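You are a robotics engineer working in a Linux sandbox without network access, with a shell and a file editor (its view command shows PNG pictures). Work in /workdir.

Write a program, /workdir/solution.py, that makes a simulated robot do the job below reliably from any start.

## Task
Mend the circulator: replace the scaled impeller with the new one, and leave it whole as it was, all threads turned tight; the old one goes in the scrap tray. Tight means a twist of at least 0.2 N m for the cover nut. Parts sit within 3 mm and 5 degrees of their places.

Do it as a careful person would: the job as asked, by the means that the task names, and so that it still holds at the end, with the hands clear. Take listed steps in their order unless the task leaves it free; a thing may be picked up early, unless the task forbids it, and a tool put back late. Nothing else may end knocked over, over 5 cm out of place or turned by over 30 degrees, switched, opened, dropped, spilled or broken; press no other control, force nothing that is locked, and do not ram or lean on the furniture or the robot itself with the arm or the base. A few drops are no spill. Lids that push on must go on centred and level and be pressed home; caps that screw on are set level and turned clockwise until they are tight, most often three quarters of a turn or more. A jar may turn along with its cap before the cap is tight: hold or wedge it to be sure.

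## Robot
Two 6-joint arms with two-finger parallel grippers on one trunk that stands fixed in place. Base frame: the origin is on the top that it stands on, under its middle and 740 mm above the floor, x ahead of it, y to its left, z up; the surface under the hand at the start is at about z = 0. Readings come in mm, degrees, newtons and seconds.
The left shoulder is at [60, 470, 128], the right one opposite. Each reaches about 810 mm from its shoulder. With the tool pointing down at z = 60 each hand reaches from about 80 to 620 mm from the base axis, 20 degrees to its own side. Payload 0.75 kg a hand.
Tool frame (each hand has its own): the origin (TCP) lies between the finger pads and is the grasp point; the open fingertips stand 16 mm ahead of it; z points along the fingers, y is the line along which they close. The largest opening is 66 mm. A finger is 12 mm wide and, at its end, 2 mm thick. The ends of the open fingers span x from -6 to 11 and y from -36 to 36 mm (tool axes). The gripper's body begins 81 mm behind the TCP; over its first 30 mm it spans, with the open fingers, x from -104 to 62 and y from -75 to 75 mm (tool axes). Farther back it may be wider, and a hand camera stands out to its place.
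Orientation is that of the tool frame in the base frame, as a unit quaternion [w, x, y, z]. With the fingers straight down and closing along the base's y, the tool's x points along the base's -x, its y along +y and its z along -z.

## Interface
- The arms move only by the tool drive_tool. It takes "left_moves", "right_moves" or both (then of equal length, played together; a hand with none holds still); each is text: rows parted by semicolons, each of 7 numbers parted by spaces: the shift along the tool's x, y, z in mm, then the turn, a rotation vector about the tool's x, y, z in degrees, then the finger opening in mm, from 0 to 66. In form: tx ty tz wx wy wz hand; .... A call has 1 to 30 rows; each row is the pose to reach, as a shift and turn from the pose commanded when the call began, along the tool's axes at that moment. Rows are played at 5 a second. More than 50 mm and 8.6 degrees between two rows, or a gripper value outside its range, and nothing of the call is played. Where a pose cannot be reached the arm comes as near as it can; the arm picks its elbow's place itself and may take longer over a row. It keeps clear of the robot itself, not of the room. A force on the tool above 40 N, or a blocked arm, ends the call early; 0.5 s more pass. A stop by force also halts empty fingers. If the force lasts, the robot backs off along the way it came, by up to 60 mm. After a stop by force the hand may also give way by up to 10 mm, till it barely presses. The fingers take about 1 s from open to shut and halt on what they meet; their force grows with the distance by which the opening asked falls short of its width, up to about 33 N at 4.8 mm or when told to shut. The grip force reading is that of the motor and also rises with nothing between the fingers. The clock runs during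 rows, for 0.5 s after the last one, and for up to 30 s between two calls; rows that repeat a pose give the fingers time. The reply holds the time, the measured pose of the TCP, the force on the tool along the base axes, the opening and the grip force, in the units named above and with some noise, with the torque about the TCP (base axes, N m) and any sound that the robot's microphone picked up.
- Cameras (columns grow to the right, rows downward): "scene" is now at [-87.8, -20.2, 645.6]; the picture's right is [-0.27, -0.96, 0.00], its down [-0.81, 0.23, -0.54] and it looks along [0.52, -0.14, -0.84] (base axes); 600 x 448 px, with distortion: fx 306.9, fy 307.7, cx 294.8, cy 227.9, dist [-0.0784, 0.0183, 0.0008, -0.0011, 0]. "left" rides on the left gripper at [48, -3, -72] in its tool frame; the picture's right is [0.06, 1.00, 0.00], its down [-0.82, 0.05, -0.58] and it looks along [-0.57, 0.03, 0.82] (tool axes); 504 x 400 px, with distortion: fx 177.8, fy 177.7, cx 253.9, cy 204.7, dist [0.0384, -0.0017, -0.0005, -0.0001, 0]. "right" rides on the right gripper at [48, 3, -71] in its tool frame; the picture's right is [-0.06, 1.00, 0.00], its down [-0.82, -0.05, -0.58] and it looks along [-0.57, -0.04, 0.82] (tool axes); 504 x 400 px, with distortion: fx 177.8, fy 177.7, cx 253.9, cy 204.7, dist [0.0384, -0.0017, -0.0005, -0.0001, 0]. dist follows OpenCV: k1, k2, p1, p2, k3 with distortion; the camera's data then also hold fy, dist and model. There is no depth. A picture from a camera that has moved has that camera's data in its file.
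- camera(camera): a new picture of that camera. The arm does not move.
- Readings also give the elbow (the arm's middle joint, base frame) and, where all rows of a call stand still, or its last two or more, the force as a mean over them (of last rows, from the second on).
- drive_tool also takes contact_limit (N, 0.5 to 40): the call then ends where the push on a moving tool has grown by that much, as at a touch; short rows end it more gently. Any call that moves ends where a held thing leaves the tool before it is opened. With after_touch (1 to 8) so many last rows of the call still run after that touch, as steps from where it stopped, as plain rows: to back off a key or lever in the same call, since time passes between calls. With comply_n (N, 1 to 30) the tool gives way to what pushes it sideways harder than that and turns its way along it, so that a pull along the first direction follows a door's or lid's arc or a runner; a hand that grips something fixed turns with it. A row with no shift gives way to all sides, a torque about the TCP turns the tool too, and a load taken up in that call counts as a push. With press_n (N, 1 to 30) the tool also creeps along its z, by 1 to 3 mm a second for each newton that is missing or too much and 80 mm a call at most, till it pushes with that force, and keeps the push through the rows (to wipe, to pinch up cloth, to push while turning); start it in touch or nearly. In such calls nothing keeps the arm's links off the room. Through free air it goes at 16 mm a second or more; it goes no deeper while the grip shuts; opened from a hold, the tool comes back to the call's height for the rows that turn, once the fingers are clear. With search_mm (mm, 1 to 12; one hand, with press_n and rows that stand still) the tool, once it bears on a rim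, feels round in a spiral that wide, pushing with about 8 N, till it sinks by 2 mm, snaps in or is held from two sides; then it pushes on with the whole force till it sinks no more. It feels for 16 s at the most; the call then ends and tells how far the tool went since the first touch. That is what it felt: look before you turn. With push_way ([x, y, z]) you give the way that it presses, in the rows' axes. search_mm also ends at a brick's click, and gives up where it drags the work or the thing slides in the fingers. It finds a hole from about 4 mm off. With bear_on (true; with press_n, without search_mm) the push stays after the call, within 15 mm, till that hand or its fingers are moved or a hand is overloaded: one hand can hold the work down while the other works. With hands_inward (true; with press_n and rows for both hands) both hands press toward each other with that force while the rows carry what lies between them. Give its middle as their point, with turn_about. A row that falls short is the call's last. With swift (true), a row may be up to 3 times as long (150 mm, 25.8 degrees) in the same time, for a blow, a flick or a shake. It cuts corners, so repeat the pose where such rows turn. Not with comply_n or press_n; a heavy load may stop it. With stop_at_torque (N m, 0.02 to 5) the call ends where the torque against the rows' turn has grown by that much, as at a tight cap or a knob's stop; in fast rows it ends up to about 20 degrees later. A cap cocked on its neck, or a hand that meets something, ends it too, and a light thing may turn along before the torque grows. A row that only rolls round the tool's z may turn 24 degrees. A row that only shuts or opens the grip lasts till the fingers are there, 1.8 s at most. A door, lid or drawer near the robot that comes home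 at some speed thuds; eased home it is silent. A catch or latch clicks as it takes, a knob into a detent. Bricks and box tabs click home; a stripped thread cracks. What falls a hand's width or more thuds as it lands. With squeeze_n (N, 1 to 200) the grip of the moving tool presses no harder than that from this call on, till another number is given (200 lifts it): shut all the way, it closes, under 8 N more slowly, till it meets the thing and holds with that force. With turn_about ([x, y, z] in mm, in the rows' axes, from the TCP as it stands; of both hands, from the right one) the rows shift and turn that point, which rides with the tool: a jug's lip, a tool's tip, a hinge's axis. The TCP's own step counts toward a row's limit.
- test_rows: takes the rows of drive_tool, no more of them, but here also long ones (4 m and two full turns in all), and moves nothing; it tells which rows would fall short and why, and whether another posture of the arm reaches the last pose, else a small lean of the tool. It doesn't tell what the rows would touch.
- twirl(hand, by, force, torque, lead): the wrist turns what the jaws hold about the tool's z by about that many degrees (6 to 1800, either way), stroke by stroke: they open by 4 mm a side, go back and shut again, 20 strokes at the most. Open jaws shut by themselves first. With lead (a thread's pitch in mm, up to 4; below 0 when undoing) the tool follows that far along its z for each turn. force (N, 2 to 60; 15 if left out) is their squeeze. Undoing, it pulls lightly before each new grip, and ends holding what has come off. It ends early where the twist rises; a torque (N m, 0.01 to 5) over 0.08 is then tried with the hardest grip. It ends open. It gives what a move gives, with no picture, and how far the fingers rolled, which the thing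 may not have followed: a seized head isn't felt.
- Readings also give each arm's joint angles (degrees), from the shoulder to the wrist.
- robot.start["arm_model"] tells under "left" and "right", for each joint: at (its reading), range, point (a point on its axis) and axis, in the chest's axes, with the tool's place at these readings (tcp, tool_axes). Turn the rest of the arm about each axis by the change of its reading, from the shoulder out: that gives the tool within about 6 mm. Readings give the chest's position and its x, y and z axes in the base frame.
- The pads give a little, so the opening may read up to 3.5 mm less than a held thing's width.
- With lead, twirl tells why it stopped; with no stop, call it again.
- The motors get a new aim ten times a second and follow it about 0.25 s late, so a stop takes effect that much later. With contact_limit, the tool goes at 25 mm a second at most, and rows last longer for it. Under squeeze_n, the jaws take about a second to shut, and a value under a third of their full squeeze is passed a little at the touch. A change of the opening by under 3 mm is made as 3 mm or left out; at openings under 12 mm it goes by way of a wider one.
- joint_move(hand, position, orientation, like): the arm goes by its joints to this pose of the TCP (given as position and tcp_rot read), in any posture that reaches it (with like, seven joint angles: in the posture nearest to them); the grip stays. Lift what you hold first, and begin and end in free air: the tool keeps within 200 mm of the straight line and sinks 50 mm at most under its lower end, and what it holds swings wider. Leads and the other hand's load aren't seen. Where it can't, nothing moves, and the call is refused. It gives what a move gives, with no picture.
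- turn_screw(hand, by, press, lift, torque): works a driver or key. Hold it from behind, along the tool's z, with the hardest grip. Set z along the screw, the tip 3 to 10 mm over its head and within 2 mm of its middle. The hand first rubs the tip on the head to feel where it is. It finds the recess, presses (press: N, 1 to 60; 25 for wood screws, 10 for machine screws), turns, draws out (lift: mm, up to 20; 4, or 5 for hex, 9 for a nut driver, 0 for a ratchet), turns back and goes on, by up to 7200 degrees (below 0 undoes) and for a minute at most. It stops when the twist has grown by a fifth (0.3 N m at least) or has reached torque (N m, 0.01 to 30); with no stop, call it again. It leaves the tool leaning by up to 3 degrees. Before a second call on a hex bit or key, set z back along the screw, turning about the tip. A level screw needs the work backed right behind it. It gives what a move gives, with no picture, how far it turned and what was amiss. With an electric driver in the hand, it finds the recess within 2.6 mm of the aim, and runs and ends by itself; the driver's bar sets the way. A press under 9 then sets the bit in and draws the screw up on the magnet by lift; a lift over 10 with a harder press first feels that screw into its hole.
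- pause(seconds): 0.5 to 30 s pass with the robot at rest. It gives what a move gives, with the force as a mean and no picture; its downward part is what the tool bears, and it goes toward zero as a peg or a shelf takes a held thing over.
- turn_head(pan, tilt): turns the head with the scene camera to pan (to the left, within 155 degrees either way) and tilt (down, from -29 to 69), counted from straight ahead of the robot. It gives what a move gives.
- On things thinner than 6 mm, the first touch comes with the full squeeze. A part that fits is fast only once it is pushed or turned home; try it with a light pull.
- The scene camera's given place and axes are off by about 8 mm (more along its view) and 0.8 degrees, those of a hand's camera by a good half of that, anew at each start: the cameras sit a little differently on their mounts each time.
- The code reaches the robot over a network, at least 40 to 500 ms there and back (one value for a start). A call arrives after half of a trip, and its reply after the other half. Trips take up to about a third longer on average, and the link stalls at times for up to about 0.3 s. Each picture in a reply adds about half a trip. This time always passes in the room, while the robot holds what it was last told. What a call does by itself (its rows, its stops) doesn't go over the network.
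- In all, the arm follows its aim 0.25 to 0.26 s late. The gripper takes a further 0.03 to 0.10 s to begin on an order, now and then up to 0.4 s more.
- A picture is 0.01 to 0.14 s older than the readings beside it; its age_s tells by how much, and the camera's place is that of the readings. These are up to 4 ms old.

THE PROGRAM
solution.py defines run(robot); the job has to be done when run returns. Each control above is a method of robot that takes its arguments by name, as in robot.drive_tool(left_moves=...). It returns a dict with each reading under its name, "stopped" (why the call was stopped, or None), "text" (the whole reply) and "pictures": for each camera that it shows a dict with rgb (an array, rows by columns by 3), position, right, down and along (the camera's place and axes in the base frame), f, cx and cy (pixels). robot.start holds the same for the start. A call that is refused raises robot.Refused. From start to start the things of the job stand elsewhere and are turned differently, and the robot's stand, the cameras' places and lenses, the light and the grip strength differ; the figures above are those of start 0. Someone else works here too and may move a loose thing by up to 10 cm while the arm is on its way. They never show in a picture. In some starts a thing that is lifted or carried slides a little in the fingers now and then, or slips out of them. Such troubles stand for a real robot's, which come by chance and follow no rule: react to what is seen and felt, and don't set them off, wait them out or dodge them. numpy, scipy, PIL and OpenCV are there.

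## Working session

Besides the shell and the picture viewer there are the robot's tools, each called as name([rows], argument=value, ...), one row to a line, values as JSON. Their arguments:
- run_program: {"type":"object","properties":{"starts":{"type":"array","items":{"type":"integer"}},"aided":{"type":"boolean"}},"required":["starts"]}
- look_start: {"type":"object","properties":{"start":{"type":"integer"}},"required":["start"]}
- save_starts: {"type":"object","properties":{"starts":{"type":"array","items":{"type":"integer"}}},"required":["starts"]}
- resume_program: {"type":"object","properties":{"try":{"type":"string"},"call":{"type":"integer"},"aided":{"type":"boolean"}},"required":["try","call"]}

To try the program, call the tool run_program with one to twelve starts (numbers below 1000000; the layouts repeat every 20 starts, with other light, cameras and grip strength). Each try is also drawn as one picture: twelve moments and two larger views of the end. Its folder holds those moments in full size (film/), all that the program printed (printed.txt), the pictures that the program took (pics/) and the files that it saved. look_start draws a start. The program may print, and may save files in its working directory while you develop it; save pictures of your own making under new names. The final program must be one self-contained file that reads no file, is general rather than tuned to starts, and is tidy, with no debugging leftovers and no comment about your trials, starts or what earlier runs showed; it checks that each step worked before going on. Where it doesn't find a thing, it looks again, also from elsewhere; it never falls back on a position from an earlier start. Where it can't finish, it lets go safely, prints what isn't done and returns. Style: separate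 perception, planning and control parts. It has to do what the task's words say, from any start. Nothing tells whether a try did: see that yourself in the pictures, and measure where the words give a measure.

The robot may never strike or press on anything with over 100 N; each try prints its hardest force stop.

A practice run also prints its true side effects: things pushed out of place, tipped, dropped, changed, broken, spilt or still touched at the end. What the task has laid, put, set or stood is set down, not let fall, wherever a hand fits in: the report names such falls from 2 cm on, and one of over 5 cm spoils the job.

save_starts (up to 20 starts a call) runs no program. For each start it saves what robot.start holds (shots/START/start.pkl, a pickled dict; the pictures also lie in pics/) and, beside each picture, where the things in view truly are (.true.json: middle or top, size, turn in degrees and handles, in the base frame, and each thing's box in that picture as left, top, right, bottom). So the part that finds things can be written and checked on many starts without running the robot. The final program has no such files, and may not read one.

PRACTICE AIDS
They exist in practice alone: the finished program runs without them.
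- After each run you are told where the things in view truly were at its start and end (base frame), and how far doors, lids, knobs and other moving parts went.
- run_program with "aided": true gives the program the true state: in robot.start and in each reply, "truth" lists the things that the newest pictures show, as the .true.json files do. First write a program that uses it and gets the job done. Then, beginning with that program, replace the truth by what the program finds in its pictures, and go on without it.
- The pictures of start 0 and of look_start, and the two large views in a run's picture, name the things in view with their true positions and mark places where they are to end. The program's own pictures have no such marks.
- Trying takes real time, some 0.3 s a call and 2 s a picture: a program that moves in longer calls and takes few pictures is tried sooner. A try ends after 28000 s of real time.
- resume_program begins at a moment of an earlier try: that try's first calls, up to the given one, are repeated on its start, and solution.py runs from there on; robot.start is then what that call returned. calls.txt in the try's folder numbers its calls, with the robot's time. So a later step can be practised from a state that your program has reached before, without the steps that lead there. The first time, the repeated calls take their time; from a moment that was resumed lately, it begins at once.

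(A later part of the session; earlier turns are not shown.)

```bash
cd /workdir && sed -n 1,600p solution.py
```

```text
"""Mends the circulator: nuts and cover off, scaled impeller to the scrap tray, new impeller in,
cover back on, nuts turned tight.

The head camera finds things roughly. The hand cameras then match wire models of the pump and its
parts, which also tells where a hand truly is. Every step is checked, and repeated where it failed.
"""

import cv2
import numpy as np
from scipy.spatial.transform import Rotation

# ======================================================================================
# Geometry. Poses are 4x4 matrices, lengths are in mm and angles in degrees.
# ======================================================================================

UP = np.array([0.0, 0.0, 1.0])
FINGERS_DOWN = np.diag([-1.0, 1.0, -1.0])


def rot(vector):
    return Rotation.from_rotvec(np.radians(vector)).as_matrix()


def rot_vector(matrix):
    return np.degrees(Rotation.from_matrix(matrix).as_rotvec())


def pose(position=(0, 0, 0), rotation=None):
    T = np.eye(4)
    T[:3, 3] = position
    if rotation is not None:
        T[:3, :3] = rotation
    return T


def upright(position, yaw=0.0):
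    return pose(position, rot([0, 0, yaw]))


def pointing_down(position, yaw):
    return pose(position, rot([0, 0, yaw]) @ FINGERS_DOWN)


def inverse(T):
    return np.linalg.inv(T)


def rigid(T):
    """T without the rounding errors that long products leave in it."""
    return pose(T[:3, 3], Rotation.from_matrix(T[:3, :3]).as_matrix())


def apply(T, points):
    return np.asarray(points, float) @ T[:3, :3].T + T[:3, 3]


def shifted(T, shift):
    return pose(T[:3, 3] + shift, T[:3, :3])


def turned(T, turn, about):
    """T turned by a rotation vector about a point, both in T's parent frame."""
    R = rot(turn)
    return pose(R @ (T[:3, 3] - about) + about, R @ T[:3, :3])


def difference(a, b):
    """The shift and turn that take pose b to pose a."""
    return np.r_[a[:3, 3] - b[:3, 3], rot_vector(a[:3, :3] @ b[:3, :3].T)]


def yaw_of(T):
    """Heading of an upright thing or of a hand that points down (both keep y level)."""
    return np.degrees(np.arctan2(-T[0, 1], T[1, 1]))


def wrap(angle, period=360.0):
    return (angle + period / 2) % period - period / 2


def norm(vector):
    return float(np.linalg.norm(vector))


def angle_between(a, b):
    return np.degrees(np.arctan2(norm(np.cross(a, b)), np.dot(a, b)))


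def turn_onto(a, b):
    """The smallest rotation vector that takes direction a to direction b."""
    axis = np.cross(a, b)
    return axis / max(norm(axis), 1e-9) * angle_between(a, b)


# ======================================================================================
# Perception, part 1: pictures, wire models, and fitting a model's edges to a picture.
# ======================================================================================

class View:
    """A picture with its lens; `pose` is the camera's place as the robot reads it."""

    def __init__(self, picture):
        self.rgb = np.ascontiguousarray(picture["rgb"])
        self.height, self.width = self.rgb.shape[:2]
        axes = np.array([picture["right"], picture["down"], picture["along"]], float).T
        self.pose = pose(picture["position"], Rotation.from_matrix(axes).as_matrix())
        self.focal = np.array([picture["f"], picture.get("fy", picture["f"])], float)
        self.centre = np.array([picture["cx"], picture["cy"]], float)
        self.dist = np.array(picture.get("dist", np.zeros(5)), float)
        self.hidden = np.zeros((self.height, self.width), bool)
        tone = np.sqrt(self.rgb.astype(np.float32) / 255 + 0.02)
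        self.tone = cv2.GaussianBlur(tone, (0, 0), 0.7)
        self.grad_x = cv2.Sobel(self.tone, cv2.CV_32F, 1, 0, scale=1 / 8)
        self.grad_y = cv2.Sobel(self.tone, cv2.CV_32F, 0, 1, scale=1 / 8)

    def project(self, points):
        """Pixels of points in the camera's frame."""
        depth = np.maximum(points[..., 2], 1.0)
        x, y = np.clip(points[..., 0] / depth, -2.5, 2.5), np.clip(points[..., 1] / depth, -2.5, 2.5)
        k1, k2, p1, p2, k3 = self.dist
        r2 = x * x + y * y
        held = np.minimum(r2, 4.0)
        gain = 1 + held * (k1 + held * (k2 + held * k3))
        u = x * gain + 2 * p1 * x * y + p2 * (r2 + 2 * x * x)
        v = y * gain + p1 * (r2 + 2 * y * y) + 2 * p2 * x * y
        return np.stack([u, v], -1) * self.focal + self.centre

    def rays(self, pixels):
        """Directions in the camera's frame through pixels."""
        ideal = (np.asarray(pixels, float).reshape(-1, 2) - self.centre) / self.focal
        flat = cv2.undistortPoints(ideal[:, None], np.eye(3), self.dist)[:, 0]
        return np.c_[flat, np.ones(len(flat))]

    def hide(self, polygon):
        mask = cv2.fillPoly(np.zeros(self.hidden.shape, np.uint8), [np.round(polygon).astype(np.int32)], 1)
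        self.hidden |= cv2.dilate(mask, np.ones((7, 7), np.uint8)) > 0

    def shows(self, pixels, border=3):
        u, v = np.round(pixels[..., 0]).astype(int), np.round(pixels[..., 1]).astype(int)
        inside = (u >= border) & (u < self.width - border) & (v >= border) & (v < self.height - border)
        return inside & ~self.hidden[np.clip(v, 0, self.height - 1), np.clip(u, 0, self.width - 1)]

    def sample(self, image, pixels):
        grid = np.asarray(pixels, np.float32)
        flat = grid.reshape(-1, grid.shape[-2], 2)
        values = cv2.remap(image, flat[..., 0], flat[..., 1], cv2.INTER_LINEAR,
                           borderMode=cv2.BORDER_REPLICATE)
        return values.reshape(grid.shape[:-1] + image.shape[2:])

    def edge_strength(self, pixels, normals):
        """Colour contrast across each normal, less what runs along the edge."""
        gx, gy = self.sample(self.grad_x, pixels), self.sample(self.grad_y, pixels)
        nx, ny = normals[..., 0, None], normals[..., 1, None]
        across = np.linalg.norm(gx * nx + gy * ny, axis=-1)
        along = np.linalg.norm(gy * nx - gx * ny, axis=-1)
        return across, along


class Model:
    """Edges that a thing shows, and the upright solids that hide them. An edge with a `drop`
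    tops a wall of that height; only the wall's outline counts, so on the near side its foot."""

    def __init__(self):
        self.points, self.tangents = np.zeros((0, 3)), np.zeros((0, 3))
        self.drops, self.labels = np.zeros(0), np.zeros(0, object)
        self.cylinders, self.boxes, self.flanks = [], [], []

    def circle(self, label, centre, radius, step=1.5, drop=0.0):
        a = np.linspace(0, 2 * np.pi, max(12, int(2 * np.pi * round(radius) / step)), endpoint=False)
        ring = np.c_[np.cos(a), np.sin(a), 0 * a]
        self._add(label, centre + radius * ring, np.cross(UP, ring), drop)

    def path(self, label, corners, count, drop=0.0):
        """Straight edges through the corners, counter-clockwise as seen from above."""
        share = (np.arange(count)[:, None] + 0.5) / count
        corners = np.array(corners, float)
        for start, end in zip(corners[:-1], corners[1:]):
            way = (end - start) / norm(end - start)
            self._add(label, start + share * (end - start), np.tile(way, (count, 1)), drop)

    def rectangle(self, label, low, high, z, count, drop=0.0):
        (x0, y0), (x1, y1) = low, high
        self.path(label, [(x0, y0, z), (x1, y0, z), (x1, y1, z), (x0, y1, z), (x0, y0, z)], count, drop)

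    def cylinder(self, xy, radius, z0, z1, flank=None):
        """A solid; with a label for `flank`, its two upright outline edges are fitted too."""
        self.cylinders.append((xy[0], xy[1], radius, z0, z1))
        if flank:
            self.flanks.append((flank, xy[0], xy[1], radius, z0, z1))

    def box(self, low, high):
        self.boxes.append((np.array(low, float), np.array(high, float)))

    def include(self, other, at):
        """Adds another model's edges and round solids, shifted to a point."""
        x, y, z = at
        self._add(other.labels, other.points + at, other.tangents, other.drops)
        self.cylinders += [(a + x, b + y, radius, z0 + z, z1 + z) for a, b, radius, z0, z1 in other.cylinders]

    def _add(self, label, points, tangents, drop):
        self.points, self.tangents = np.vstack([self.points, points]), np.vstack([self.tangents, tangents])
        self.drops = np.r_[self.drops, np.full(len(points), drop)]
        self.labels = np.r_[self.labels, np.full(len(points), label, object)]

    def edges(self, eye):
        """All edge points, with tangents and labels, for an eye in the model's frame."""
        facing = ((eye - self.points) * np.cross(self.tangents, UP)).sum(1) > 0
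        points, tangents, labels = [self.points - np.outer(self.drops * facing, UP)], [self.tangents], [self.labels]
        for label, x, y, radius, z0, z1 in self.flanks:
            away = eye[:2] - (x, y)
            spread = np.arccos(min(1.0, radius / max(norm(away), 1e-6)))
            heights = np.linspace(z0, z1, max(2, round((z1 - z0) / 2.5)) + 2)[1:-1]
            for a in np.arctan2(away[1], away[0]) + np.array([-spread, spread]):
                points.append((x + radius * np.cos(a), y + radius * np.sin(a), 0) + np.outer(heights, UP))
                tangents.append(np.tile(UP, (len(heights), 1)))
                labels.append(np.full(len(heights), label, object))
        return np.vstack(points), np.vstack(tangents), np.concatenate(labels)

    def blocks(self, eye, points, margin=-0.15):
        """Which points lie behind one of the solids, each grown by the margin."""
        ray = eye - points
        ray = np.where(np.abs(ray) < 1e-9, 1e-9, ray)
        blocked = np.zeros(len(points), bool)
        square = ray[:, 0] ** 2 + ray[:, 1] ** 2
        for x, y, radius, z0, z1 in self.cylinders:
            off = points[:, :2] - (x, y)
            half = (off * ray[:, :2]).sum(1)
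            root = half ** 2 - square * ((off ** 2).sum(1) - (radius + margin) ** 2)
            reach = np.sqrt(np.maximum(root, 0))
            a, b = (z0 - margin - points[:, 2]) / ray[:, 2], (z1 + margin - points[:, 2]) / ray[:, 2]
            enter = np.maximum(np.maximum((-half - reach) / square, np.minimum(a, b)), 0)
            leave = np.minimum(np.minimum((-half + reach) / square, np.maximum(a, b)), 1)
            blocked |= (root > 0) & (enter < leave)
        for low, high in self.boxes:
            a, b = (low - margin - points) / ray, (high + margin - points) / ray
            blocked |= np.maximum(np.minimum(a, b).max(1), 0) < np.minimum(np.maximum(a, b).min(1), 1)
        return blocked


def visible_edges(view, model, T, others=()):
    """The model's edges in sight at the pose T (camera from model); `others` may hide them."""
    eye = inverse(T)[:3, 3]
    points, tangents, labels = model.edges(eye)
    seen = apply(T, points)
    keep = ~model.blocks(eye, points) & view.shows(view.project(seen)) & (seen[:, 2] > 15)
    for other, place in others:
        back = inverse(place)
        keep &= ~other.blocks(back[:3, 3], apply(back, seen), margin=1.5)
    return points[keep], tangents[keep], labels[keep]


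def edge_pixels(view, T, points, tangents):
    seen = apply(T, points)
    pixels = view.project(seen)
    along = view.project(seen + 0.1 * tangents @ T[:3, :3].T) - pixels
    along /= np.maximum(np.linalg.norm(along, axis=1, keepdims=True), 1e-9)
    return pixels, np.c_[-along[:, 1], along[:, 0]]


EDGE_FLOOR = 0.012


def edge_offsets(view, pixels, normals, reach):
    """Offset along each normal to the likeliest edge within reach, and its weight."""
    steps = np.arange(-reach - 1, reach + 1.01, 0.5)
    across, along = view.edge_strength(pixels[:, None] + steps[:, None] * normals[:, None], normals[:, None])
    left, mid, right = across[:, :-2], across[:, 1:-1], across[:, 2:]
    peak = (mid >= left) & (mid > right) & (mid > EDGE_FLOOR) & (along[:, 1:-1] < 0.8 * mid)
    merit = peak * mid / (mid + 3 * EDGE_FLOOR) * np.exp(-0.5 * (steps[1:-1] / (0.6 * reach + 0.3)) ** 2)
    best, row = merit.argmax(1), np.arange(len(pixels))
    a, b, c = left[row, best], mid[row, best], right[row, best]
    offset = steps[1:-1][best] + 0.25 * (a - c) / np.minimum(a - 2 * b + c, -1e-9) * peak[row, best]
    return offset, peak[row, best] * b / (b + 2 * EDGE_FLOOR)


class Fit:
    """A model's pose in the camera's frame, and how well the picture bears it out."""

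    def __init__(self, T, hits=np.zeros(0, bool), labels=np.zeros(0, object), spread=np.eye(6) * 1e4):
        self.T, self.hits, self.labels, self.spread = T, hits, labels, spread
        self.count = int(hits.sum())
        self.score = self.count / (len(hits) + 5)

    def share(self, label):
        chosen = self.labels == label
        return self.hits[chosen].sum() / (chosen.sum() + 2)


def fit_edges(view, model, T, pivot, slack, prior=None, others=(), reaches=(5, 3, 2, 1.5, 1.5), axes=None):
    """Refines T. `slack` holds how far the prior may be off: three shifts and three turns
    about the pivot (a point of the model), along `axes` (by default the model's own)."""
    prior = T if prior is None else prior
    axes = prior[:3, :3] if axes is None else axes
    stiffness = np.diag(1 / np.square(slack))
    for reach in reaches:
        points, tangents, labels = visible_edges(view, model, T, others)
        if len(points) < 8:
            return Fit(T)
        pixels, normals = edge_pixels(view, T, points, tangents)
        offsets, weights = edge_offsets(view, pixels, normals, reach)
        targets = pixels + offsets[:, None] * normals
        for _ in range(3):
            seen, about = apply(T, points), apply(T, pivot)
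            pixels = view.project(seen)
            errors = ((targets - pixels) * normals).sum(1)
            slope = np.stack([((view.project(seen + 0.01 * e) - pixels) * normals).sum(1) / 0.01
                              for e in np.eye(3)], 1)
            jacobian = np.c_[slope @ axes, np.radians(np.cross(seen - about, slope)) @ axes]
            trust = 0.5 * weights / (1 + (errors / (0.3 * reach)) ** 2)
            drift = np.r_[(about - apply(prior, pivot)) @ axes, rot_vector(T[:3, :3] @ prior[:3, :3].T) @ axes]
            normal = jacobian.T @ (trust[:, None] * jacobian) + stiffness
            step = np.linalg.solve(normal, jacobian.T @ (trust * errors) - stiffness @ drift)
            T = shifted(turned(T, axes @ step[3:], about), axes @ step[:3])
    return Fit(T, (weights > 0) & (np.abs(errors) < 0.9), labels, np.linalg.inv(normal))


def best_shifts(view, model, T, pivot, radius, others=(), count=3):
    """Poses that slide T across the picture, up to `radius` pixels, to where edges agree best."""
    points, tangents, _ = visible_edges(view, model, T, others)
    if len(points) < 8:
        return []
    thin = max(1, len(points) // 160)
    pixels, normals = edge_pixels(view, T, points[::thin], tangents[::thin])
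    steps = np.arange(-radius, radius + 0.1, 1.5)
    grid = np.stack(np.meshgrid(steps, steps), -1).reshape(-1, 2)
    across, along = view.edge_strength(pixels[:, None] + grid, normals[:, None])
    merit = (np.maximum(across - along, 0) / (across + 2 * EDGE_FLOOR)).mean(0).astype(np.float32)
    merit = merit.reshape(len(steps), -1)
    peaks = np.flatnonzero(merit >= cv2.dilate(merit, np.ones((5, 5), np.uint8)))
    about = apply(T, pivot)
    middle = view.project(about)
    found = []
    for i in peaks[np.argsort(-merit.flat[peaks])][:count]:
        ray = view.rays(middle + grid[i])[0]
        found.append((merit.flat[i], turned(T, turn_onto(about, ray), np.zeros(3))))
    return found


# ======================================================================================
# Perception, part 2: the shapes and colours of the fingers, the circulator and its parts.
# The pump's frame stands on the table under the shaft, x towards the outlet, y along the
# studs. A part's frame lies in the middle of its underside.
# ======================================================================================

STUD_Y, STUD_TOP, SHAFT_TOP, RIM_Z = 56.0, 129.0, 112.0, 106.0
THREAD_PITCH, THREAD_LENGTH = 1.0, 6.0
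THREAD_ANGLE = 360 * THREAD_LENGTH / THREAD_PITCH
TRAY_HALF, TRAY_FLOOR, TRAY_RIM = np.array([70.0, 55.0]), 4.0, 30.0
FINGER_TIP = 16.0


def finger_corners(width, side):
    """The near and far corners of a fingertip, and a point up the edge from each."""
    corners = np.array([(15.57, 17.65, -20), (8.35, 0.42, 17.09), (-1.42, 0.03, 16.03), (-14.58, 3.72, -20)])
    return corners * (1, side, 1) + (0, side * width / 2, 0)


def finger_model(width):
    model = Model()
    for side in (1, -1):
        near_root, near, far, far_root = finger_corners(width, side)
        model.path("finger", [near, near_root], 30)
        model.path("finger", [near, far], 10)
        model.path("finger", [far, far_root], 30)
    return model


def add_ears(model, z, thickness):
    for side in (1, -1):
        corners = np.array([(10.9, 42, z), (10.9, 67.2, z), (-10.9, 67.2, z), (-10.9, 42, z)])
        model.path("ear", corners * (side, side, 1), 12, drop=thickness)


def pump_model():
    model = Model()
    model.rectangle("plate", (-55.6, -65.5), (55.6, 65.5), 3.7, 40, drop=3.7)
    for x in (44.5, -44.5):
        for y in (54.9, -54.9):
            model.circle("washer", (x, y, 4.6), 7.35, 2)
    model.cylinder((0, 0), 41, 5, 80)
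    model.box((-45.4, -22.1, 25), (-20, 22.1, 55))
    model.rectangle("terminal", (-45.4, -22.1), (-20, 22.1), 55, 10)
    model.box((20, -32, 84), (75, -8, RIM_Z - 1))
    model.cylinder((0, 0), 41.6, 81.7, RIM_Z, "housing")
    model.circle("housing", (0, 0, 81.7), 41.6, 2.5)
    for radius in (28.9, 33.1, 36.0, 41.6):
        model.circle("rim", (0, 0, RIM_Z), radius, 2.5)
    model.box((-10.9, -67, 96.3), (10.9, 67, 104.5))
    add_ears(model, 104.6, 8.4)
    model.circle("shaft", (0, 0, SHAFT_TOP), 2.75, 1)
    for side in (1, -1):
        model.circle("stud", (0, side * STUD_Y, STUD_TOP - 0.4), 2.0)
        model.cylinder((0, side * STUD_Y), 3.05, 113, STUD_TOP - 2, "stud")
    return model


def nut_model():
    model = Model()
    model.cylinder((0, 0), 13.5, 6.7, 14.5, "knurl")
    model.cylinder((0, 0), 12.6, 6.7, 16)
    model.cylinder((0, 0), 7.5, 0, 6.7)
    model.circle("top", (0, 0, 16), 12.6, 1.2)
    model.circle("knurl", (0, 0, 6.7), 13.5, 1.2)
    model.circle("bore", (0, 0, 16), 3.2, 1)
    return model


def cover_model():
    model = Model()
    model.cylinder((0, 0), 13.3, 8.6, 36, "pipe")
    for radius, z in ((13.3, 36), (10.25, 36), (13.3, 8.6)):
        model.circle("pipe", (0, 0, z), radius)
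    model.circle("glass", (0, 0, 8), 42, 2.5, drop=8)
    add_ears(model, 8, 8)
    for side in (1, -1):
        model.circle("ear", (0, side * STUD_Y, 8), 3.95)
    return model


def impeller_model():
    model = Model()
    model.cylinder((0, 0), 8.05, 10, 26, "hub")
    model.cylinder((0, 0), 25.8, 0.3, 3)
    model.circle("hub", (0, 0, 26), 8.05, 1.2)
    model.circle("bore", (0, 0, 26), 4.1, 1)
    model.circle("disc", (0, 0, 3.4), 26, 2, drop=3)
    return model


def patch(half_x, half_y, at=(0, 0), step=2.0):
    """Points that fill a rectangle."""
    x, y = np.meshgrid(*(np.linspace(-h, h, int(2 * h / step) + 1) for h in (half_x, half_y)))
    return np.c_[x.ravel(), y.ravel()] + at


def ring(inner, outer, at=(0, 0), step=2.0):
    points = patch(outer, outer, step=step)
    radius = np.hypot(*points.T)
    return points[(radius >= inner) & (radius <= outer)] + at


def band(inner, outer, step=2.0):
    """Points between two rectangles, given by their half sizes."""
    points = patch(*outer, step=step)
    return points[(np.abs(points) >= inner).any(1)]


def mirrored(points):
    return np.vstack([points * (x, y) for x in (1, -1) for y in (1, -1)])


# A thing's signs: which stuff shows at which height and where, as seen from above.
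PUMP_SIGNS = [("grey", 4, band((46, 56), (52, 62))), ("table", 0, band((64, 74), (74, 84))),
              ("blue", 50, ring(0, 45)), ("thing", RIM_Z, ring(0, 38)),
              ("thing", RIM_Z, mirrored(patch(6, 10, (0, STUD_Y))))]
OUTLET_SIGN = ("brass", 95, patch(10, 8, (64, -20)))
TRAY_SIGNS = [("red", TRAY_RIM, band(TRAY_HALF - 14, TRAY_HALF - 3)), ("red", TRAY_RIM, patch(*TRAY_HALF)),
              ("not red", TRAY_RIM, band(TRAY_HALF + 3, TRAY_HALF + 14))]
TRAY_YAWS = range(0, 180, 10)


class Kind:
    """A sort of part. `grip` is the height of the TCP over its underside when it is held and
    `width` the opening then; `seat` is the height of its underside in the pump, `pin` that of
    the tip of the shaft or stud that it goes on; `yaws` are the headings that differ. A part that
    slides in the fingers hangs at most `hang` below the TCP."""

    def __init__(self, model, signs, radius, height, grip, width, seat, pin, yaws=(0,)):
        self.model, self.signs, self.radius, self.height = model, signs, radius, height
        self.grip, self.width, self.seat, self.pin, self.yaws = grip, width, seat, pin, yaws
        self.opening, self.hang = width + 18, height + FINGER_TIP
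        self.pivot = UP * height / 2


NUT = Kind(nut_model(), [("grey", 14, ring(0, 10)), ("ground", 8, ring(22, 30))],
           radius=13, height=16, grip=21, width=24.5, seat=114, pin=STUD_TOP)
COVER = Kind(cover_model(), [("grey", 6, ring(14, 37)), ("grey", 6, mirrored(patch(7, 9, (0, 54)))),
                             ("ground", 4, mirrored(np.vstack([patch(6, 8, (26, 56)), patch(5, 12, (54, 12))])))],
             radius=68, height=36, grip=29, width=26, seat=RIM_Z, pin=STUD_TOP, yaws=range(0, 180, 10))
NEW_IMPELLER = Kind(impeller_model(), [("brass", 6, ring(0, 22)), ("thing", 6, ring(14, 22)),
                                       ("ground", 3, ring(33, 42))],
                    radius=26, height=26, grip=30, width=15, seat=92, pin=SHAFT_TOP)
OLD_IMPELLER = Kind(impeller_model(), [("grey", 6, ring(0, 14)), ("grey", 6, ring(14, 22)),
                                       ("not grey", 3, ring(33, 42))],
                    radius=26, height=26, grip=30, width=15, seat=92, pin=SHAFT_TOP)
BARE_PUMP, WHOLE_PUMP = pump_model(), pump_model()
WHOLE_PUMP.include(COVER.model, (0, 0, COVER.seat))
WHOLE_PUMP.include(NUT.model, (0, STUD_Y, NUT.seat))
WHOLE_PUMP.include(NUT.model, (0, -STUD_Y, NUT.seat))


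# ======================================================================================
# Perception, part 3: finding things, roughly by their colours and finely by their edges.
# ======================================================================================

def ramp(values, none, full):
    return np.clip((values - none) / (full - none), 0, 1)


class Plan:
    """A picture laid out on level planes round a point, its colours judged against the table's."""

    CELL = 3.0

    def __init__(self, view, camera, centre, half):
        self.view, self.camera = view, camera
        self.xy = np.stack(np.meshgrid(*(c + np.arange(-h, h + 1, self.CELL) for c, h in zip(centre, half)),
                                       indexing="ij"), -1)
        logs = np.log(cv2.GaussianBlur(view.rgb.astype(np.float32), (0, 0), 0.8) + 8)
        self.colour = np.dstack([logs.mean(2), logs[..., 0] - logs[..., 1], logs[..., 2] - logs[..., 1]])
        self.layers, self.table = {}, np.zeros(3, np.float32)
        colour, seen = self.layer(0)
        if seen.any():
            self.table = self.commonest(colour[seen])

    @staticmethod
    def commonest(colours):
        counts, reds, blues = np.histogram2d(colours[:, 1], colours[:, 2], 50, ((-0.2, 0.35), (-0.5, 0.05)))
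        i, j = np.unravel_index(cv2.GaussianBlur(counts, (0, 0), 1.5).argmax(), counts.shape)
        off = np.abs(colours[:, 1:] - (reds[i], blues[j])).max(1)
        return np.median(colours[off <= off.min() + 0.06], 0)

    def layer(self, z):
        if z not in self.layers:
            seen = apply(inverse(self.camera), np.dstack([self.xy, np.full(self.xy.shape[:2], z)]))
            pixels = self.view.project(seen)
            self.layers[z] = self.view.sample(self.colour, pixels), self.view.shows(pixels) & (seen[..., 2] > 20)
        return self.layers[z]

    def stuff(self, name, z):
        """How much each cell at height z looks like a stuff, from 0 to 1, and which cells are seen."""
        colour, seen = self.layer(z)
        light, red, blue = np.moveaxis(colour - self.table, -1, 0)
        cool = blue - red
        table = ramp(np.abs(cool), 0.14, 0.07) * ramp(np.abs(red), 0.1, 0.05) * ramp(light, -1.3, -0.9)
        tray = ramp(red, 0.15, 0.35) * ramp(blue, -0.12, 0.02)
        kinds = {"table": table, "thing": 1 - table, "red": tray, "ground": np.maximum(table, tray),
                 "blue": ramp(cool, 0.55, 0.8),
                 "grey": ramp(cool, 0.05, 0.12) * ramp(red, 0.15, 0.05),
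                 "brass": ramp(blue, -0.1, -0.25) * ramp(red, 0.55, 0.4)}
        return (1 - kinds[name[4:]] if name.startswith("not ") else kinds[name]), seen

    def share(self, values, seen, points):
        """For each cell, the mean value at the points round it; unseen ones count for little."""
        cells = np.round(points / self.CELL).astype(int)
        reach = np.abs(cells).max()
        kernel = np.zeros((2 * reach + 1, 2 * reach + 1), np.float32)
        np.add.at(kernel, tuple((cells + reach).T), 1 / len(cells))
        total, weight = (cv2.filter2D(a.astype(np.float32), -1, kernel, borderType=cv2.BORDER_CONSTANT)
                         for a in (values * seen, seen))
        return np.maximum(total, 0) / (0.8 * weight + 0.2)

    def rate(self, sign, T):
        """How well one sign holds for a thing at the pose T."""
        name, z, points = sign
        values, seen = self.stuff(name, round(z + T[2, 3]))
        cells = np.round((points @ T[:2, :2].T + T[:2, 3] - self.xy[0, 0]) / self.CELL).astype(int)
        at = tuple(np.clip(cells, 0, np.array(seen.shape) - 1).T)
        return float((values * seen)[at].sum() / (seen[at].sum() + 1))

    def spot(self, signs, yaws=(0,), taken=(), near=None, radius=np.inf, count=1):
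        """The likeliest upright poses of a thing with these signs, as (score, pose), best first, within
        a radius of the pose `near`. `taken` lists (xy, radius) of places where it cannot be."""
        maps = [self.stuff(name, z) for name, z, _ in signs]
        scores = np.array([np.prod([self.share(*found, points @ rot([0, 0, yaw])[:2, :2].T)
                                    for found, (_, _, points) in zip(maps, signs)], 0) for yaw in yaws])
        best, found = scores.max(0) ** (1 / len(signs)), []
        if near is not None:
            best[np.linalg.norm(self.xy - near[:2, 3], axis=-1) > radius] = 0
        for _ in range(count):
            for xy, reach in [*taken, *((T[:2, 3], 30) for _, T in found)]:
                best[np.linalg.norm(self.xy - xy, axis=-1) < reach] = 0
            i, j = np.unravel_index(cv2.GaussianBlur(best, (0, 0), 1).argmax(), best.shape)
            found.append((float(best[i, j]), upright((*self.xy[i, j], 0), yaws[scores[:, i, j].argmax()])))
        return found


def find_mount(view, width, given):
    """The tool's pose in the hand camera's frame, from the outline of the open fingers."""
    model = finger_model(width)
    points, tangents, _ = (a[::2] for a in model.edges(np.zeros(3)))
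    trials = [shifted(given, (x, y, z)) for x in range(-12, 13, 2) for y in range(-14, 15, 2)
              for z in range(-21, 22, 3)]
    merit = []
    for T in trials:
        pixels, normals = edge_pixels(view, T, points, tangents)
        step = view.sample(view.tone, pixels + 4 * normals) - view.sample(view.tone, pixels - 4 * normals)
        merit.append(np.minimum(np.abs(step.sum(-1)), 0.6)[view.shows(pixels)].sum())
    fits = [fit_edges(view, model, trials[i], (0, 0, 16), (6, 6, 6, 0.5, 0.5, 0.5), given,
                      reaches=(6, 4, 3, 2, 1.5)) for i in np.argsort(merit)[::-1][:6]]
    return max(fits, key=lambda fit: fit.score)


def hide_fingers(view, mount, width):
    for side in (1, -1):
        corners = finger_corners(width, side)
        corners[3] += (corners[3] - corners[2]) * 0.8
        outline = view.project(apply(mount, corners))
        rim = view.width if side > 0 else 0
        polygon = np.vstack([[rim, view.height + 400], [rim, outline[0, 1] - 3], outline,
```

```bash
cd /workdir && sed -n 600,1150p solution.py
```

```text
        polygon = np.vstack([[rim, view.height + 400], [rim, outline[0, 1] - 3], outline,
                             [outline[3, 0], view.height + 400]])
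        view.hide(polygon)


def hide_part(view, kind, T):
    view.hide(cv2.convexHull(view.project(apply(T, kind.model.points)).astype(np.float32))[:, 0])


def fit_near(view, model, prior, pivot, slack, radius, nudges=((0, 0, 0, 0),), others=(), count=3):
    """The best fit within `radius` pixels of the prior. Each nudge is a further pose to start
    from: a rise and a rotation vector in the model's frame."""
    seeds = [prior @ turned(pose(UP * rise), turn, pivot) for rise, *turn in nudges]
    shifts = [s for T in seeds for s in best_shifts(view, model, T, pivot, radius, others, 2)]
    starts = [prior] + [T for _, T in sorted(shifts, key=lambda s: -s[0])[:count]]
    best = max((fit_edges(view, model, T, pivot, slack, prior, others) for T in starts), key=lambda fit: fit.score)
    again = fit_edges(view, model, best.T, pivot, slack, prior, others, (4, 2, 1.5, 1.5))
    return max(best, again, key=lambda fit: fit.score)


def fit_pump(view, prior, others=(), wide=False):
    """The pump's pose in the camera's frame, searched near the prior or widely round it."""
    if not wide:
        return fit_near(view, BARE_PUMP, prior, UP * 100, (5, 5, 5, 1.5, 1.5, 1.5), 12, others=others)
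    nudges = [(rise, x, y, yaw) for rise in (-14, 0, 14) for yaw in (-5, 0, 5)
              for x, y in ((0, 0), (4, 0), (-4, 0), (0, 4), (0, -4))]
    return fit_near(view, BARE_PUMP, prior, UP * 100, (15, 15, 15, 4, 4, 4), 36, nudges, others, 8)


def find_pump(plan):
    """The pose of the assembled pump from a plan of the whole table, or None."""
    found = []
    for score, rough in plan.spot(PUMP_SIGNS, range(0, 180, 30), count=2):
        seeds = [inverse(plan.camera) @ upright(rough[:3, 3], yaw) for yaw in range(0, 180, 9)]
        shifts = [s for T in seeds for s in best_shifts(plan.view, WHOLE_PUMP, T, UP * 60, 22, count=1)]
        for _, T in sorted(shifts, key=lambda s: -s[0])[:8]:
            T = plan.camera @ T
            prior = inverse(plan.camera) @ upright(apply(T, UP * 60) * (1, 1, 0), yaw_of(T))
            fit = fit_near(plan.view, WHOLE_PUMP, prior, UP * 60, (20, 20, 3, 0.5, 0.5, 10), 6)
            found.append((score * fit.score, plan.camera @ fit.T))
    score, T = max(found, key=lambda f: f[0], default=(0, None))
    if score < 0.25:
        return None
    both_ways = [upright(apply(T, UP * 60) * (1, 1, 0), yaw_of(T) + yaw) for yaw in (0, 180)]
    return max(both_ways, key=lambda T: plan.rate(OUTLET_SIGN, T))


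def with_ears(view, kind, fit):
    """A fit that misses the cover's ears is turned to where they are; without them it counts for nothing."""
    if kind is not COVER or fit.share("ear") > 0.5:
        return fit
    trials = [fit_edges(view, kind.model, fit.T @ upright((0, 0, 0), yaw), kind.pivot, (2, 2, 1.5, 1, 1, 5))
              for yaw in range(-90, 90, 5)]
    best = max(trials, key=lambda trial: trial.score)
    return best if best.share("ear") > 0.45 else Fit(fit.T)


def fit_standing(view, kind, prior, radius=12):
    """A part that stands upright near the prior, in the camera's frame."""
    nudges = [(0, 0, 0, yaw) for yaw in ((-6, 0, 6) if kind is COVER else (0,))]
    slack = (8, 8, 3, 1, 1, 10 if kind is COVER else 0.1)
    return with_ears(view, kind, fit_near(view, kind.model, prior, kind.pivot, slack, radius, nudges))


def fit_held(view, kind, prior):
    """A part between the fingers, where it may have slid or tipped, in the camera's frame."""
    twist = 3 if kind is COVER else 0.1
    fit = fit_near(view, kind.model, prior, kind.pivot, (2, 2, 1.5, 1, 1, twist), 6)
    drops = np.arange(0, kind.hang - kind.grip + 1, 3.5)
    nudges = [(-drop, 0, tip, 0) for drop in drops for tip in (-12, -6, 0, 6, 12)]
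    slid = fit_near(view, kind.model, prior, kind.pivot, (5, 5, 10, 6, 6, twist), 15, nudges, count=5)
    change = difference(slid.T, fit.T)
    distinct = norm(change[:3]) > 2 or norm(change[3:]) > 4
    return with_ears(view, kind, slid if slid.score > fit.score + (0.04 if distinct else 0.2) else fit)


def find_standing(plan, kind, taken, last, radius):
    """The place in a plan whose colours and outline are most like a part's, and a score for it."""
    best = 0.0, None
    for colour, rough in plan.spot(kind.signs, kind.yaws, taken, last, radius, count=4):
        if colour > max(best[0], 0.6):
            fit = fit_standing(plan.view, kind, inverse(plan.camera) @ rough, 6)
            T, before = plan.camera @ fit.T, 0 if last is None else yaw_of(last)
            place = upright(T[:3, 3] * (1, 1, 0), before + wrap(yaw_of(T) - before, 180))
            best = max(best, (colour * fit.score, place), key=lambda found: found[0])
    return best


# ======================================================================================
# Planning: what each arm reaches, what stands in the way, where to go and to put things.
# Obstacles are columns: rows of x, y and the height of the top.
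# ======================================================================================

MARGIN = 20.0


class Trouble(Exception):
    """A step that did not work."""


class Reach:
    """Where an arm can hold its tool straight down, and at which headings."""

    EASY, FULL, WRIST, NEAREST, ROLL = 592.0, 602.0, 213.0, 170.0, 165.0

    def __init__(self, shoulder):
        self.shoulder = shoulder

    def distance(self, xy):
        return norm(xy[:2] - self.shoulder[:2])

    def radius(self, z):
        return np.sqrt(self.EASY ** 2 - (z + self.WRIST - self.shoulder[2]) ** 2)

    def has(self, xy, z):
        return self.NEAREST < self.distance(xy) < self.radius(z)

    def ceiling(self, xy):
        return np.sqrt(max(self.FULL ** 2 - self.distance(xy) ** 2, 0)) + self.shoulder[2] - self.WRIST

    def nearest(self, xy, z):
        distance = self.distance(xy)
        scale = np.clip(distance, self.NEAREST + 40, self.radius(z)) / distance
        return self.shoulder[:2] + (xy[:2] - self.shoulder[:2]) * scale

    def heading(self, xy):
        return np.degrees(np.arctan2(xy[1] - self.shoulder[1], xy[0] - self.shoulder[0]))

    def yaws(self, xy, step=5):
        return self.heading(xy) + np.arange(-self.ROLL, self.ROLL + 1, step)

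    def unwrapped(self, xy, yaw):
        return self.heading(xy) + wrap(yaw - self.heading(xy))


def hand_boxes(opening, kind=None):
    """The hand and its load from below, as rows of least x, greatest x, half y, a radius to grow
    these by, and the underside's height over the TCP."""
    half = opening / 2
    boxes = [(-8, 12, half + 10, 0, -17), (-16, 17, half + 19, 0, 2), (-23, 28, half + 25, 0, 22),
             (-31, 31, 76, 0, 80), (-104, -30, 23, 0, 86), (30, 62, 10, 0, 70)]
    return np.array(boxes + ([(0, 0, 0, kind.radius, -kind.hang)] if kind else []), float)


def columns(points, top, T=np.eye(4)):
    return np.c_[points @ T[:2, :2].T + T[:2, 3], np.full(len(points), top + T[2, 3])]


POST = np.vstack([columns(ring(20, 26, step=4), 900), columns(ring(0, 55, step=5), 20)])
PUMP_COLUMNS = np.vstack([
    columns(patch(56, 66, step=6), 8), columns(ring(0, 42, step=4), RIM_Z), columns(patch(11, 67, step=4), RIM_Z),
    columns(patch(12, 22, (-34, 0), 4), 55), columns(patch(30, 12, (50, -20), 4), RIM_Z),
    columns(mirrored(ring(0, 3, (0, STUD_Y), 3)), STUD_TOP), columns(ring(0, 3, step=3), SHAFT_TOP)])
TRAY_COLUMNS = columns(band(TRAY_HALF - 6, TRAY_HALF, 5), TRAY_RIM)


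def gaps(obstacles, xy, yaw, boxes):
    """The level distance from each box to each obstacle near it, and the TCP height at which they touch."""
    obstacles = obstacles[np.abs(obstacles[:, :2] - xy[:2]).max(1) < 170]
    ahead, aside = ((obstacles[:, :2] - xy[:2]) @ rot([0, 0, yaw])[:2, :2]).T
    least, greatest, half, radius, underside = boxes.T[:, :, None]
    along = np.maximum(np.maximum(least + ahead, -ahead - greatest), 0)
    gap = np.hypot(along, np.maximum(np.abs(aside) - half, 0)) - radius
    return np.maximum(gap, 0), obstacles[:, 2] - underside


def clearance(obstacles, xy, z, yaw, boxes):
    gap, touch = gaps(obstacles, xy, yaw, boxes)
    return np.hypot(gap, np.maximum(z - touch, 0)).min(initial=99)


def best_yaw(obstacles, reach, xy, z, boxes, yaws=None):
    """The heading that leaves the hand most room, facing ahead where it is all the same."""
    yaws = reach.yaws(xy) if yaws is None else yaws
    return max(yaws, key=lambda yaw: min(clearance(obstacles, xy, z, yaw, boxes), 35) - 0.01 * abs(yaw))


def matched_yaws(obstacles, reach, start, goal, z, boxes):
    """Headings at which to take a part at `start` so that there is room to put it down as `goal` lies."""
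    xy, yaws = start[:2, 3], reach.yaws(goal[:2, 3])
    picks = np.array([reach.unwrapped(xy, yaw + yaw_of(start) - yaw_of(goal)) for yaw in yaws])
    room = np.array([clearance(obstacles, goal[:2, 3], z, yaw, boxes) for yaw in yaws])
    room[np.abs(picks - reach.heading(xy)) > reach.ROLL] = -1
    room[np.abs(yaws - reach.heading(goal[:2, 3])) > reach.ROLL - 20] = -1
    return picks[room >= min(room.max(), 25)]


def free_sweep(obstacles, reach, xy, z, boxes, widest=290):
    """The least and greatest heading of a long stroke that a hand can turn through."""
    yaws = reach.yaws(xy)
    room = np.array([clearance(obstacles, xy, z, yaw, boxes) for yaw in yaws])
    for margin in (30, 22, 15, 8, -1):
        ends = np.flatnonzero(np.diff(np.r_[0, room > margin, 0])).reshape(-1, 2) - (0, 1)
        low, high = max(yaws[ends], key=lambda run: run[1] - run[0], default=(0, 0))
        if high - low >= 120:
            excess = max(high - low - widest, 0) / 2
            return low + excess, high - excess


def safe_height(obstacles, reach, point, boxes, squeeze):
    """The least height of the TCP at a waypoint. What is too tall to pass over is kept `squeeze` away."""
    gap, touch = gaps(obstacles, point, point[3], boxes)
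    near = gap < np.where(touch + MARGIN > reach.ceiling(point), squeeze, MARGIN)
    return touch[near].max(initial=-99) + MARGIN


def plan_route(obstacles, reach, start, end, boxes):
    """Waypoints (x, y, z, yaw) from start to end that pass over or round the obstacles, no higher than needed."""
    share = np.linspace(0, 1, int(max(norm(end[:2] - start[:2]) / 10, abs(end[3] - start[3]) / 5)) + 3)[:, None]
    routes = []
    for squeeze in (MARGIN, 12, 4):
        for bulge in (0, 70, 140):
            for turning in (share, np.minimum(2 * share, 1), np.maximum(2 * share - 1, 0)):
                way = start + np.c_[share, share, share, turning] * (end - start)
                way[:, 0] += bulge * np.sin(np.pi * share[:, 0])
                headings = np.array([reach.heading(point) for point in way])
                way[:, 3] = headings + np.clip(way[:, 3] - headings, -reach.ROLL, reach.ROLL)
                floor = np.array([safe_height(obstacles, reach, point, boxes, squeeze) for point in way])
                floor = np.max([floor, np.r_[-99, floor[:-1]], np.r_[floor[1:], -99], way[:, 2]], 0)
                way[:, 2] = np.minimum(np.maximum.accumulate(floor), np.maximum.accumulate(floor[::-1])[::-1])
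                ceiling = np.array([reach.ceiling(p) for p in way])
                beyond = max((way[:, 2] - ceiling).max(), 0) + max(reach.NEAREST - min(map(reach.distance, way)), 0)
                routes.append((20 * beyond + way[:, 2].max() + 0.5 * bulge - 10 * squeeze, beyond, way))
        _, beyond, way = min(routes, key=lambda route: route[0])
        if beyond == 0:
            break
    if beyond > 15:
        raise Trouble("no free way for the arm")
    return np.vstack([start, way, end])


class Part:
    """A loose part. `place` is its last known pose; `where` is "pump", "table", "tray", "hand" or "lost"."""

    def __init__(self, name, kind, where, seat_y=0.0):
        self.name, self.kind, self.where, self.seat_y = name, kind, where, seat_y
        self.place, self.tight, self.missed = None, kind is NUT, []

    def miss(self):
        """Notes that the part could not be had at its last place."""
        self.where = "lost"
        self.missed.append(self.place[:2, 3])

    def seat(self, pump):
        return pump @ pose((0, self.seat_y, self.kind.seat))

    def columns(self):
        if self.kind is not COVER:
            return columns(ring(0, self.kind.radius, step=4), self.kind.height, self.place)
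        return np.vstack([columns(ring(0, 42, step=6), 8, self.place), columns(patch(11, 67, step=5), 8, self.place),
                          columns(ring(0, 14, step=4), COVER.height, self.place)])


class Bench:
    """Where the things are, and which of the table is bare."""

    def __init__(self):
        self.nuts = [Part("cover nut", NUT, "pump", side * STUD_Y) for side in (1, -1)]
        self.cover = Part("cover", COVER, "pump")
        self.old = Part("scaled impeller", OLD_IMPELLER, "pump")
        self.new = Part("new impeller", NEW_IMPELLER, "lost")
        self.parts = [*self.nuts, self.cover, self.old, self.new]
        self.pump = self.tray = None
        self.fixed, self.spots, self.room = POST, np.zeros((0, 2)), np.zeros(0)

    def steps(self):
        """The job, as parts and where each goes."""
        first, second = self.nuts
        return [(first, "table"), (second, "table"), (self.cover, "table"), (self.old, "tray"),
                (self.new, "pump"), (self.cover, "pump"), (first, "pump"), (second, "pump")]

    def set_pump(self, pump):
        self.pump = pump
        for part in self.parts:
            if part.where == "pump":
                part.place = part.seat(pump)

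    def lay(self, part, place):
        """Notes that a part stands over this place of the table, in the tray if that is there."""
        in_tray = self.tray is not None and self.over_tray(place[:2, 3], 10)
        part.where, part.place = ("tray", shifted(place, UP * TRAY_FLOOR)) if in_tray else ("table", place)

    def map_table(self, plan):
        """Whatever is neither table nor a known thing is taken to rise steeply from its outline."""
        table, seen = plan.stuff("table", 0)
        cells = np.c_[plan.xy.reshape(-1, 2), np.zeros(table.size)]
        back = inverse(self.pump)
        local = apply(back, cells)
        pump = WHOLE_PUMP.blocks(apply(back, plan.camera[:3, 3]), local, margin=14)
        pump |= (np.abs(local[:, :2]) < (68, 78)).all(1)
        loose = np.zeros(table.size, bool)
        if self.tray is not None:
            loose |= (np.abs(apply(inverse(self.tray), cells)[:, :2]) < TRAY_HALF + 30).all(1)
        if self.new.place is not None:
            loose |= np.linalg.norm(cells - self.new.place[:3, 3], axis=1) < 45
        foreign = (table < 0.25) & seen & ~(pump | loose).reshape(table.shape)
        foreign = cv2.morphologyEx(foreign.astype(np.uint8), cv2.MORPH_OPEN, np.ones((4, 4), np.uint8))
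        tops = np.minimum(20 + 3 * plan.CELL * cv2.distanceTransform(foreign, cv2.DIST_L2, 3), 280)
        tops[np.linalg.norm(plan.xy, axis=-1) < 70] = 20
        self.fixed = np.vstack([POST, np.dstack([plan.xy, tops])[::3, ::3][foreign[::3, ::3] > 0]])
        bare = seen & (foreign == 0) & ~pump.reshape(table.shape)
        room = plan.CELL * cv2.distanceTransform(np.pad(bare, 1).astype(np.uint8), cv2.DIST_L2, 3)[1:-1, 1:-1]
        self.spots, self.room = plan.xy[::5, ::5].reshape(-1, 2), room[::5, ::5].ravel()

    def obstacles(self, but=None, pump=True):
        """All that the hands keep clear of, but for one part, and if asked but for the pump."""
        found = [self.fixed]
        if but is not None:
            away = np.linalg.norm(self.fixed[:, :2] - but.place[:2, 3], axis=1) > but.kind.radius + 15
            found = [POST, self.fixed[away]]
        if pump:
            found.append(columns(PUMP_COLUMNS[:, :2], PUMP_COLUMNS[:, 2], self.pump))
        if self.tray is not None:
            found.append(columns(TRAY_COLUMNS[:, :2], TRAY_RIM, self.tray))
        for part in self.parts:
            if part is not but and (part.where in ("table", "tray") or pump and part.where == "pump"):
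                found.append(part.columns())
        return np.vstack(found)

    def free_spot(self, part, reaches, near):
        """A bare place for a part, within all these reaches and as near to a point as can be."""
        kind, obstacles = part.kind, self.obstacles(but=part)
        boxes = hand_boxes(kind.opening, kind)
        order = np.argsort(np.linalg.norm(self.spots - near[:2], axis=1))
        for margin in (32, 22, 12):
            for xy in self.spots[order][self.room[order] > kind.radius + margin]:
                if self.tray is not None and self.over_tray(xy, -kind.radius):
                    continue
                if all(reach.has(xy, kind.grip + 3 * margin) and reach.distance(xy) > 230
                       and any(clearance(obstacles, xy, kind.grip, yaw, boxes) > margin for yaw in reach.yaws(xy, 30))
                       for reach in reaches):
                    return xy
        raise Trouble(f"no free place for the {part.name}")

    def over_tray(self, xy, inset):
        return bool((np.abs((xy[:2] - self.tray[:2, 3]) @ self.tray[:2, :2]) < TRAY_HALF - inset).all())


# ======================================================================================
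# Control: the link to the robot and the moves of one hand. "True" poses are the readings
# corrected by what the hand's camera last saw of the pump.
# ======================================================================================

class Dropped(Trouble):
    """What the hand held has left the fingers."""


class Link:
    """The robot's calls, with the newest readings kept."""

    def __init__(self, robot):
        self.robot, self.readings = robot, robot.start

    def call(self, name, **arguments):
        try:
            reply = getattr(self.robot, name)(**arguments)
        except self.robot.Refused as refusal:
            raise Trouble(f"the robot refused a call: {refusal}") from refusal
        if "left_position" in reply:
            self.readings = reply
        return reply

    def picture(self, camera):
        return View(self.call("camera", camera=camera)["pictures"][camera])


class Chain:
    """An arm's six turning joints, from the robot's own model."""

    def __init__(self, start, side):
        model = start["arm_model"][side]
        chest = pose(start["chest position"], np.array(start["chest axes"]).T)
        self.live = [i for i, (low, high) in enumerate(model["range"]) if high > low]
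        self.zero = np.array(model["at"])[self.live]
        self.points = apply(chest, np.array(model["point"])[self.live])
        axes = np.array(model["axis"])[self.live] @ chest[:3, :3].T
        self.axes = axes / np.linalg.norm(axes, axis=1, keepdims=True)
        self.tcp = apply(chest, model["tcp"])

    def jacobian(self, angles):
        """The tool's shift and turn for a degree of each joint."""
        M, points, axes = np.eye(4), [], []
        for point, axis, angle in zip(self.points, self.axes, angles - self.zero):
            points.append(apply(M, point))
            axes.append(M[:3, :3] @ axis)
            M = M @ turned(np.eye(4), axis * angle, point)
        return np.vstack([np.radians(np.cross(axes, apply(M, self.tcp) - points)).T, np.array(axes).T])


def rows_through(poses, pace, turn_pace=8.0):
    """Evenly paced poses along a chain of poses, without its first."""
    steps = [difference(b, a) for a, b in zip(poses, poses[1:])]
    ends = np.cumsum([max(norm(step[:3]) / pace, norm(step[3:]) / turn_pace, 1e-6) for step in steps])
    rows = []
    for at in np.linspace(0, ends[-1], int(np.ceil(ends[-1])) + 1)[1:]:
        i = min(np.searchsorted(ends, at), len(steps) - 1)
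        step = steps[i] * np.interp(at, [ends[i - 1] if i else 0, ends[i]], [0, 1])
        rows.append(pose(poses[i][:3, 3] + step[:3], rot(step[3:]) @ poses[i][:3, :3]))
    return rows


class Hand:
    # How far, in degrees, a joint's aim may change either way before friction lets it follow.
    DEAD_BAND = np.array([0.25, 0.7, 0.4, 0.2, 0.15, 0.3])

    def __init__(self, link, side):
        self.link, self.side = link, side
        self.chain = Chain(link.robot.start, side)
        self.reach = Reach(self.chain.points[1])
        self.command, self.opening = self.read, min(self.width, 66.0)
        self.band = np.array([-self.DEAD_BAND, self.DEAD_BAND])
        self.shift, self.twist, self.placed = np.zeros(3), np.eye(3), False
        self.mount = inverse(View(link.robot.start["pictures"][side]).pose) @ self.read
        self.load, self.hold, self.frictions = None, None, []

    def reading(self, name):
        return self.link.readings[f"{self.side}_{name}"]

    @property
    def read(self):
        w, x, y, z = self.reading("tcp_rot")
        return pose(self.reading("position"), Rotation.from_quat([x, y, z, w]).as_matrix())

    @property
    def true(self):
        read = self.read
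        return pose(read[:3, 3] + self.shift, self.twist @ read[:3, :3])

    @property
    def yaw(self):
        return self.reach.unwrapped(self.true[:2, 3], yaw_of(self.true))

    @property
    def camera(self):
        return self.true @ inverse(self.mount)

    @property
    def width(self):
        return self.reading("width")

    @property
    def emptied(self):
        return self.width < self.load.kind.width - 4

    @property
    def angles(self):
        return np.array(self.reading("joint angles"))[self.chain.live]

    @property
    def lead(self):
        """How far each joint's aim lies ahead of its reading."""
        return np.linalg.solve(self.chain.jacobian(self.angles), difference(self.command, self.read))

    def learn(self, true):
        read, true = self.read, rigid(true)
        self.shift, self.twist, self.placed = true[:3, 3] - read[:3, 3], true[:3, :3] @ read[:3, :3].T, True

    def view(self):
        view = self.link.picture(self.side)
        hide_fingers(view, self.mount, self.width)
        return view

    def play(self, poses, **options):
        """Drives through poses as the robot reads them, and tells why that stopped early, if it did."""
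        for first in range(0, len(poses), 30):
            steps = [inverse(self.command) @ T for T in poses[first:first + 30]]
            rows = [" ".join(f"{v:.2f}" for v in (*T[:3, 3], *rot_vector(T[:3, :3]), self.opening)) for T in steps]
            lead = inverse(self.read) @ self.command
            reply = self.link.call("drive_tool", **{f"{self.side}_moves": "; ".join(rows)}, **options)
            stopped = reply["stopped"]
            self.command = self.read if stopped else rigid(self.command @ steps[-1])
            if not stopped and "out of reach" in reply["text"]:
                stopped, self.command = "a pose was out of its reach", rigid(self.read @ lead)
            if self.load and self.emptied:
                raise Dropped(f"the {self.load.name} slipped out of the fingers")
            if stopped:
                return stopped

    def grip(self, opening):
        self.opening = opening
        self.play([self.command])

    def roll(self, angle, pace=23.5, **options):
        """Turns the hand about its own axis; a positive angle is clockwise from above."""
        count = int(abs(angle) / pace) + 1
        poses = [self.command @ upright((0, 0, 0), angle * i / count) for i in range(1, count + 1)]
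        return self.play(poses + 2 * poses[-1:], **options)

    def go(self, path, pace=30.0):
        """Moves freely through true poses; it ends some millimetres off the last."""
        aims = [pose(T[:3, 3] - self.shift, self.twist.T @ T[:3, :3]) for T in path]
        rows = [self.command] + rows_through([self.command] + aims, pace)
        stopped = self.play(rows[1:] + rows[-1:])
        if stopped:
            raise Trouble(f"the {self.side} arm was stopped: {stopped}")
        if norm(difference(self.read, rows[-1])[:3]) > 25:
            self.command = self.read
            raise Trouble(f"the {self.side} hand did not arrive")
        last_move = np.linalg.solve(self.chain.jacobian(self.angles), difference(rows[-1], rows[-2]))
        middle = self.lead - np.clip(last_move / 0.5, -1, 1) * self.DEAD_BAND
        self.band = np.array([middle - self.DEAD_BAND, middle + self.DEAD_BAND])

    def steer(self, true):
        """One short step to a pose; each joint that has to move is led across its dead band."""
        J, before, dead = self.chain.jacobian(self.angles), self.read, self.DEAD_BAND
        wanted = np.linalg.solve(J, difference(true, self.true))
        low, high = self.band
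        idle = np.clip(self.lead, 0.8 * low + 0.2 * high, 0.2 * low + 0.8 * high)
        step = J @ np.where(np.abs(wanted) < 0.06, idle, wanted + np.where(wanted > 0, high, low))
        aim = pose(before[:3, 3] + step[:3], rot(step[3:]) @ before[:3, :3])
        stopped = self.play(rows_through([self.command, aim], 10) + [aim])
        if stopped:
            raise Trouble(f"the {self.side} arm was stopped: {stopped}")
        moved, lead = np.linalg.solve(J, difference(self.read, before)), self.lead
        high = np.where((moved > 0.12) & (wanted > 0), lead, np.maximum(high, lead))
        low = np.where((moved < -0.12) & (wanted < 0), lead, np.minimum(low, lead))
        low = np.where(wanted > 0, np.clip(low, high - 3 * dead, high - dead), low)
        high = np.where(wanted < 0, np.clip(high, low + dead, low + 3 * dead), high)
        self.band = np.array([low, high])

    def settle(self, true, within=0.7, steps=6):
        for _ in range(steps):
            off = difference(true, self.true)
            if norm(off[:2]) < within and abs(off[2]) < 2 * within and np.abs(off[3:]).max() < within:
                break
            self.steer(true)

    def slide(self, true, step=4.0, push=6.0):
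        """Straight up or down to a pose in short steps; False where something holds the tool back."""
        way = np.sign(true[2, 3] - self.true[2, 3])
        friction, band = 4.0, self.band
        for _ in range(40):
            before = self.true[2, 3]
            left = way * (true[2, 3] - before)
            if left < 1:
                return True
            self.steer(shifted(true, -way * UP * max(left - step, 0)))
            against = -way * self.reading("wrist_force")[2]
            if way * (self.true[2, 3] - before) > 0.6 * min(left, step):
                friction, band = max(against, 2.0), self.band
            elif against > friction + push:
                break
        self.band = band
        self.steer(self.true)
        return False


# ======================================================================================
# The job: looking, taking and putting parts, and the order of the steps.
# ======================================================================================
```

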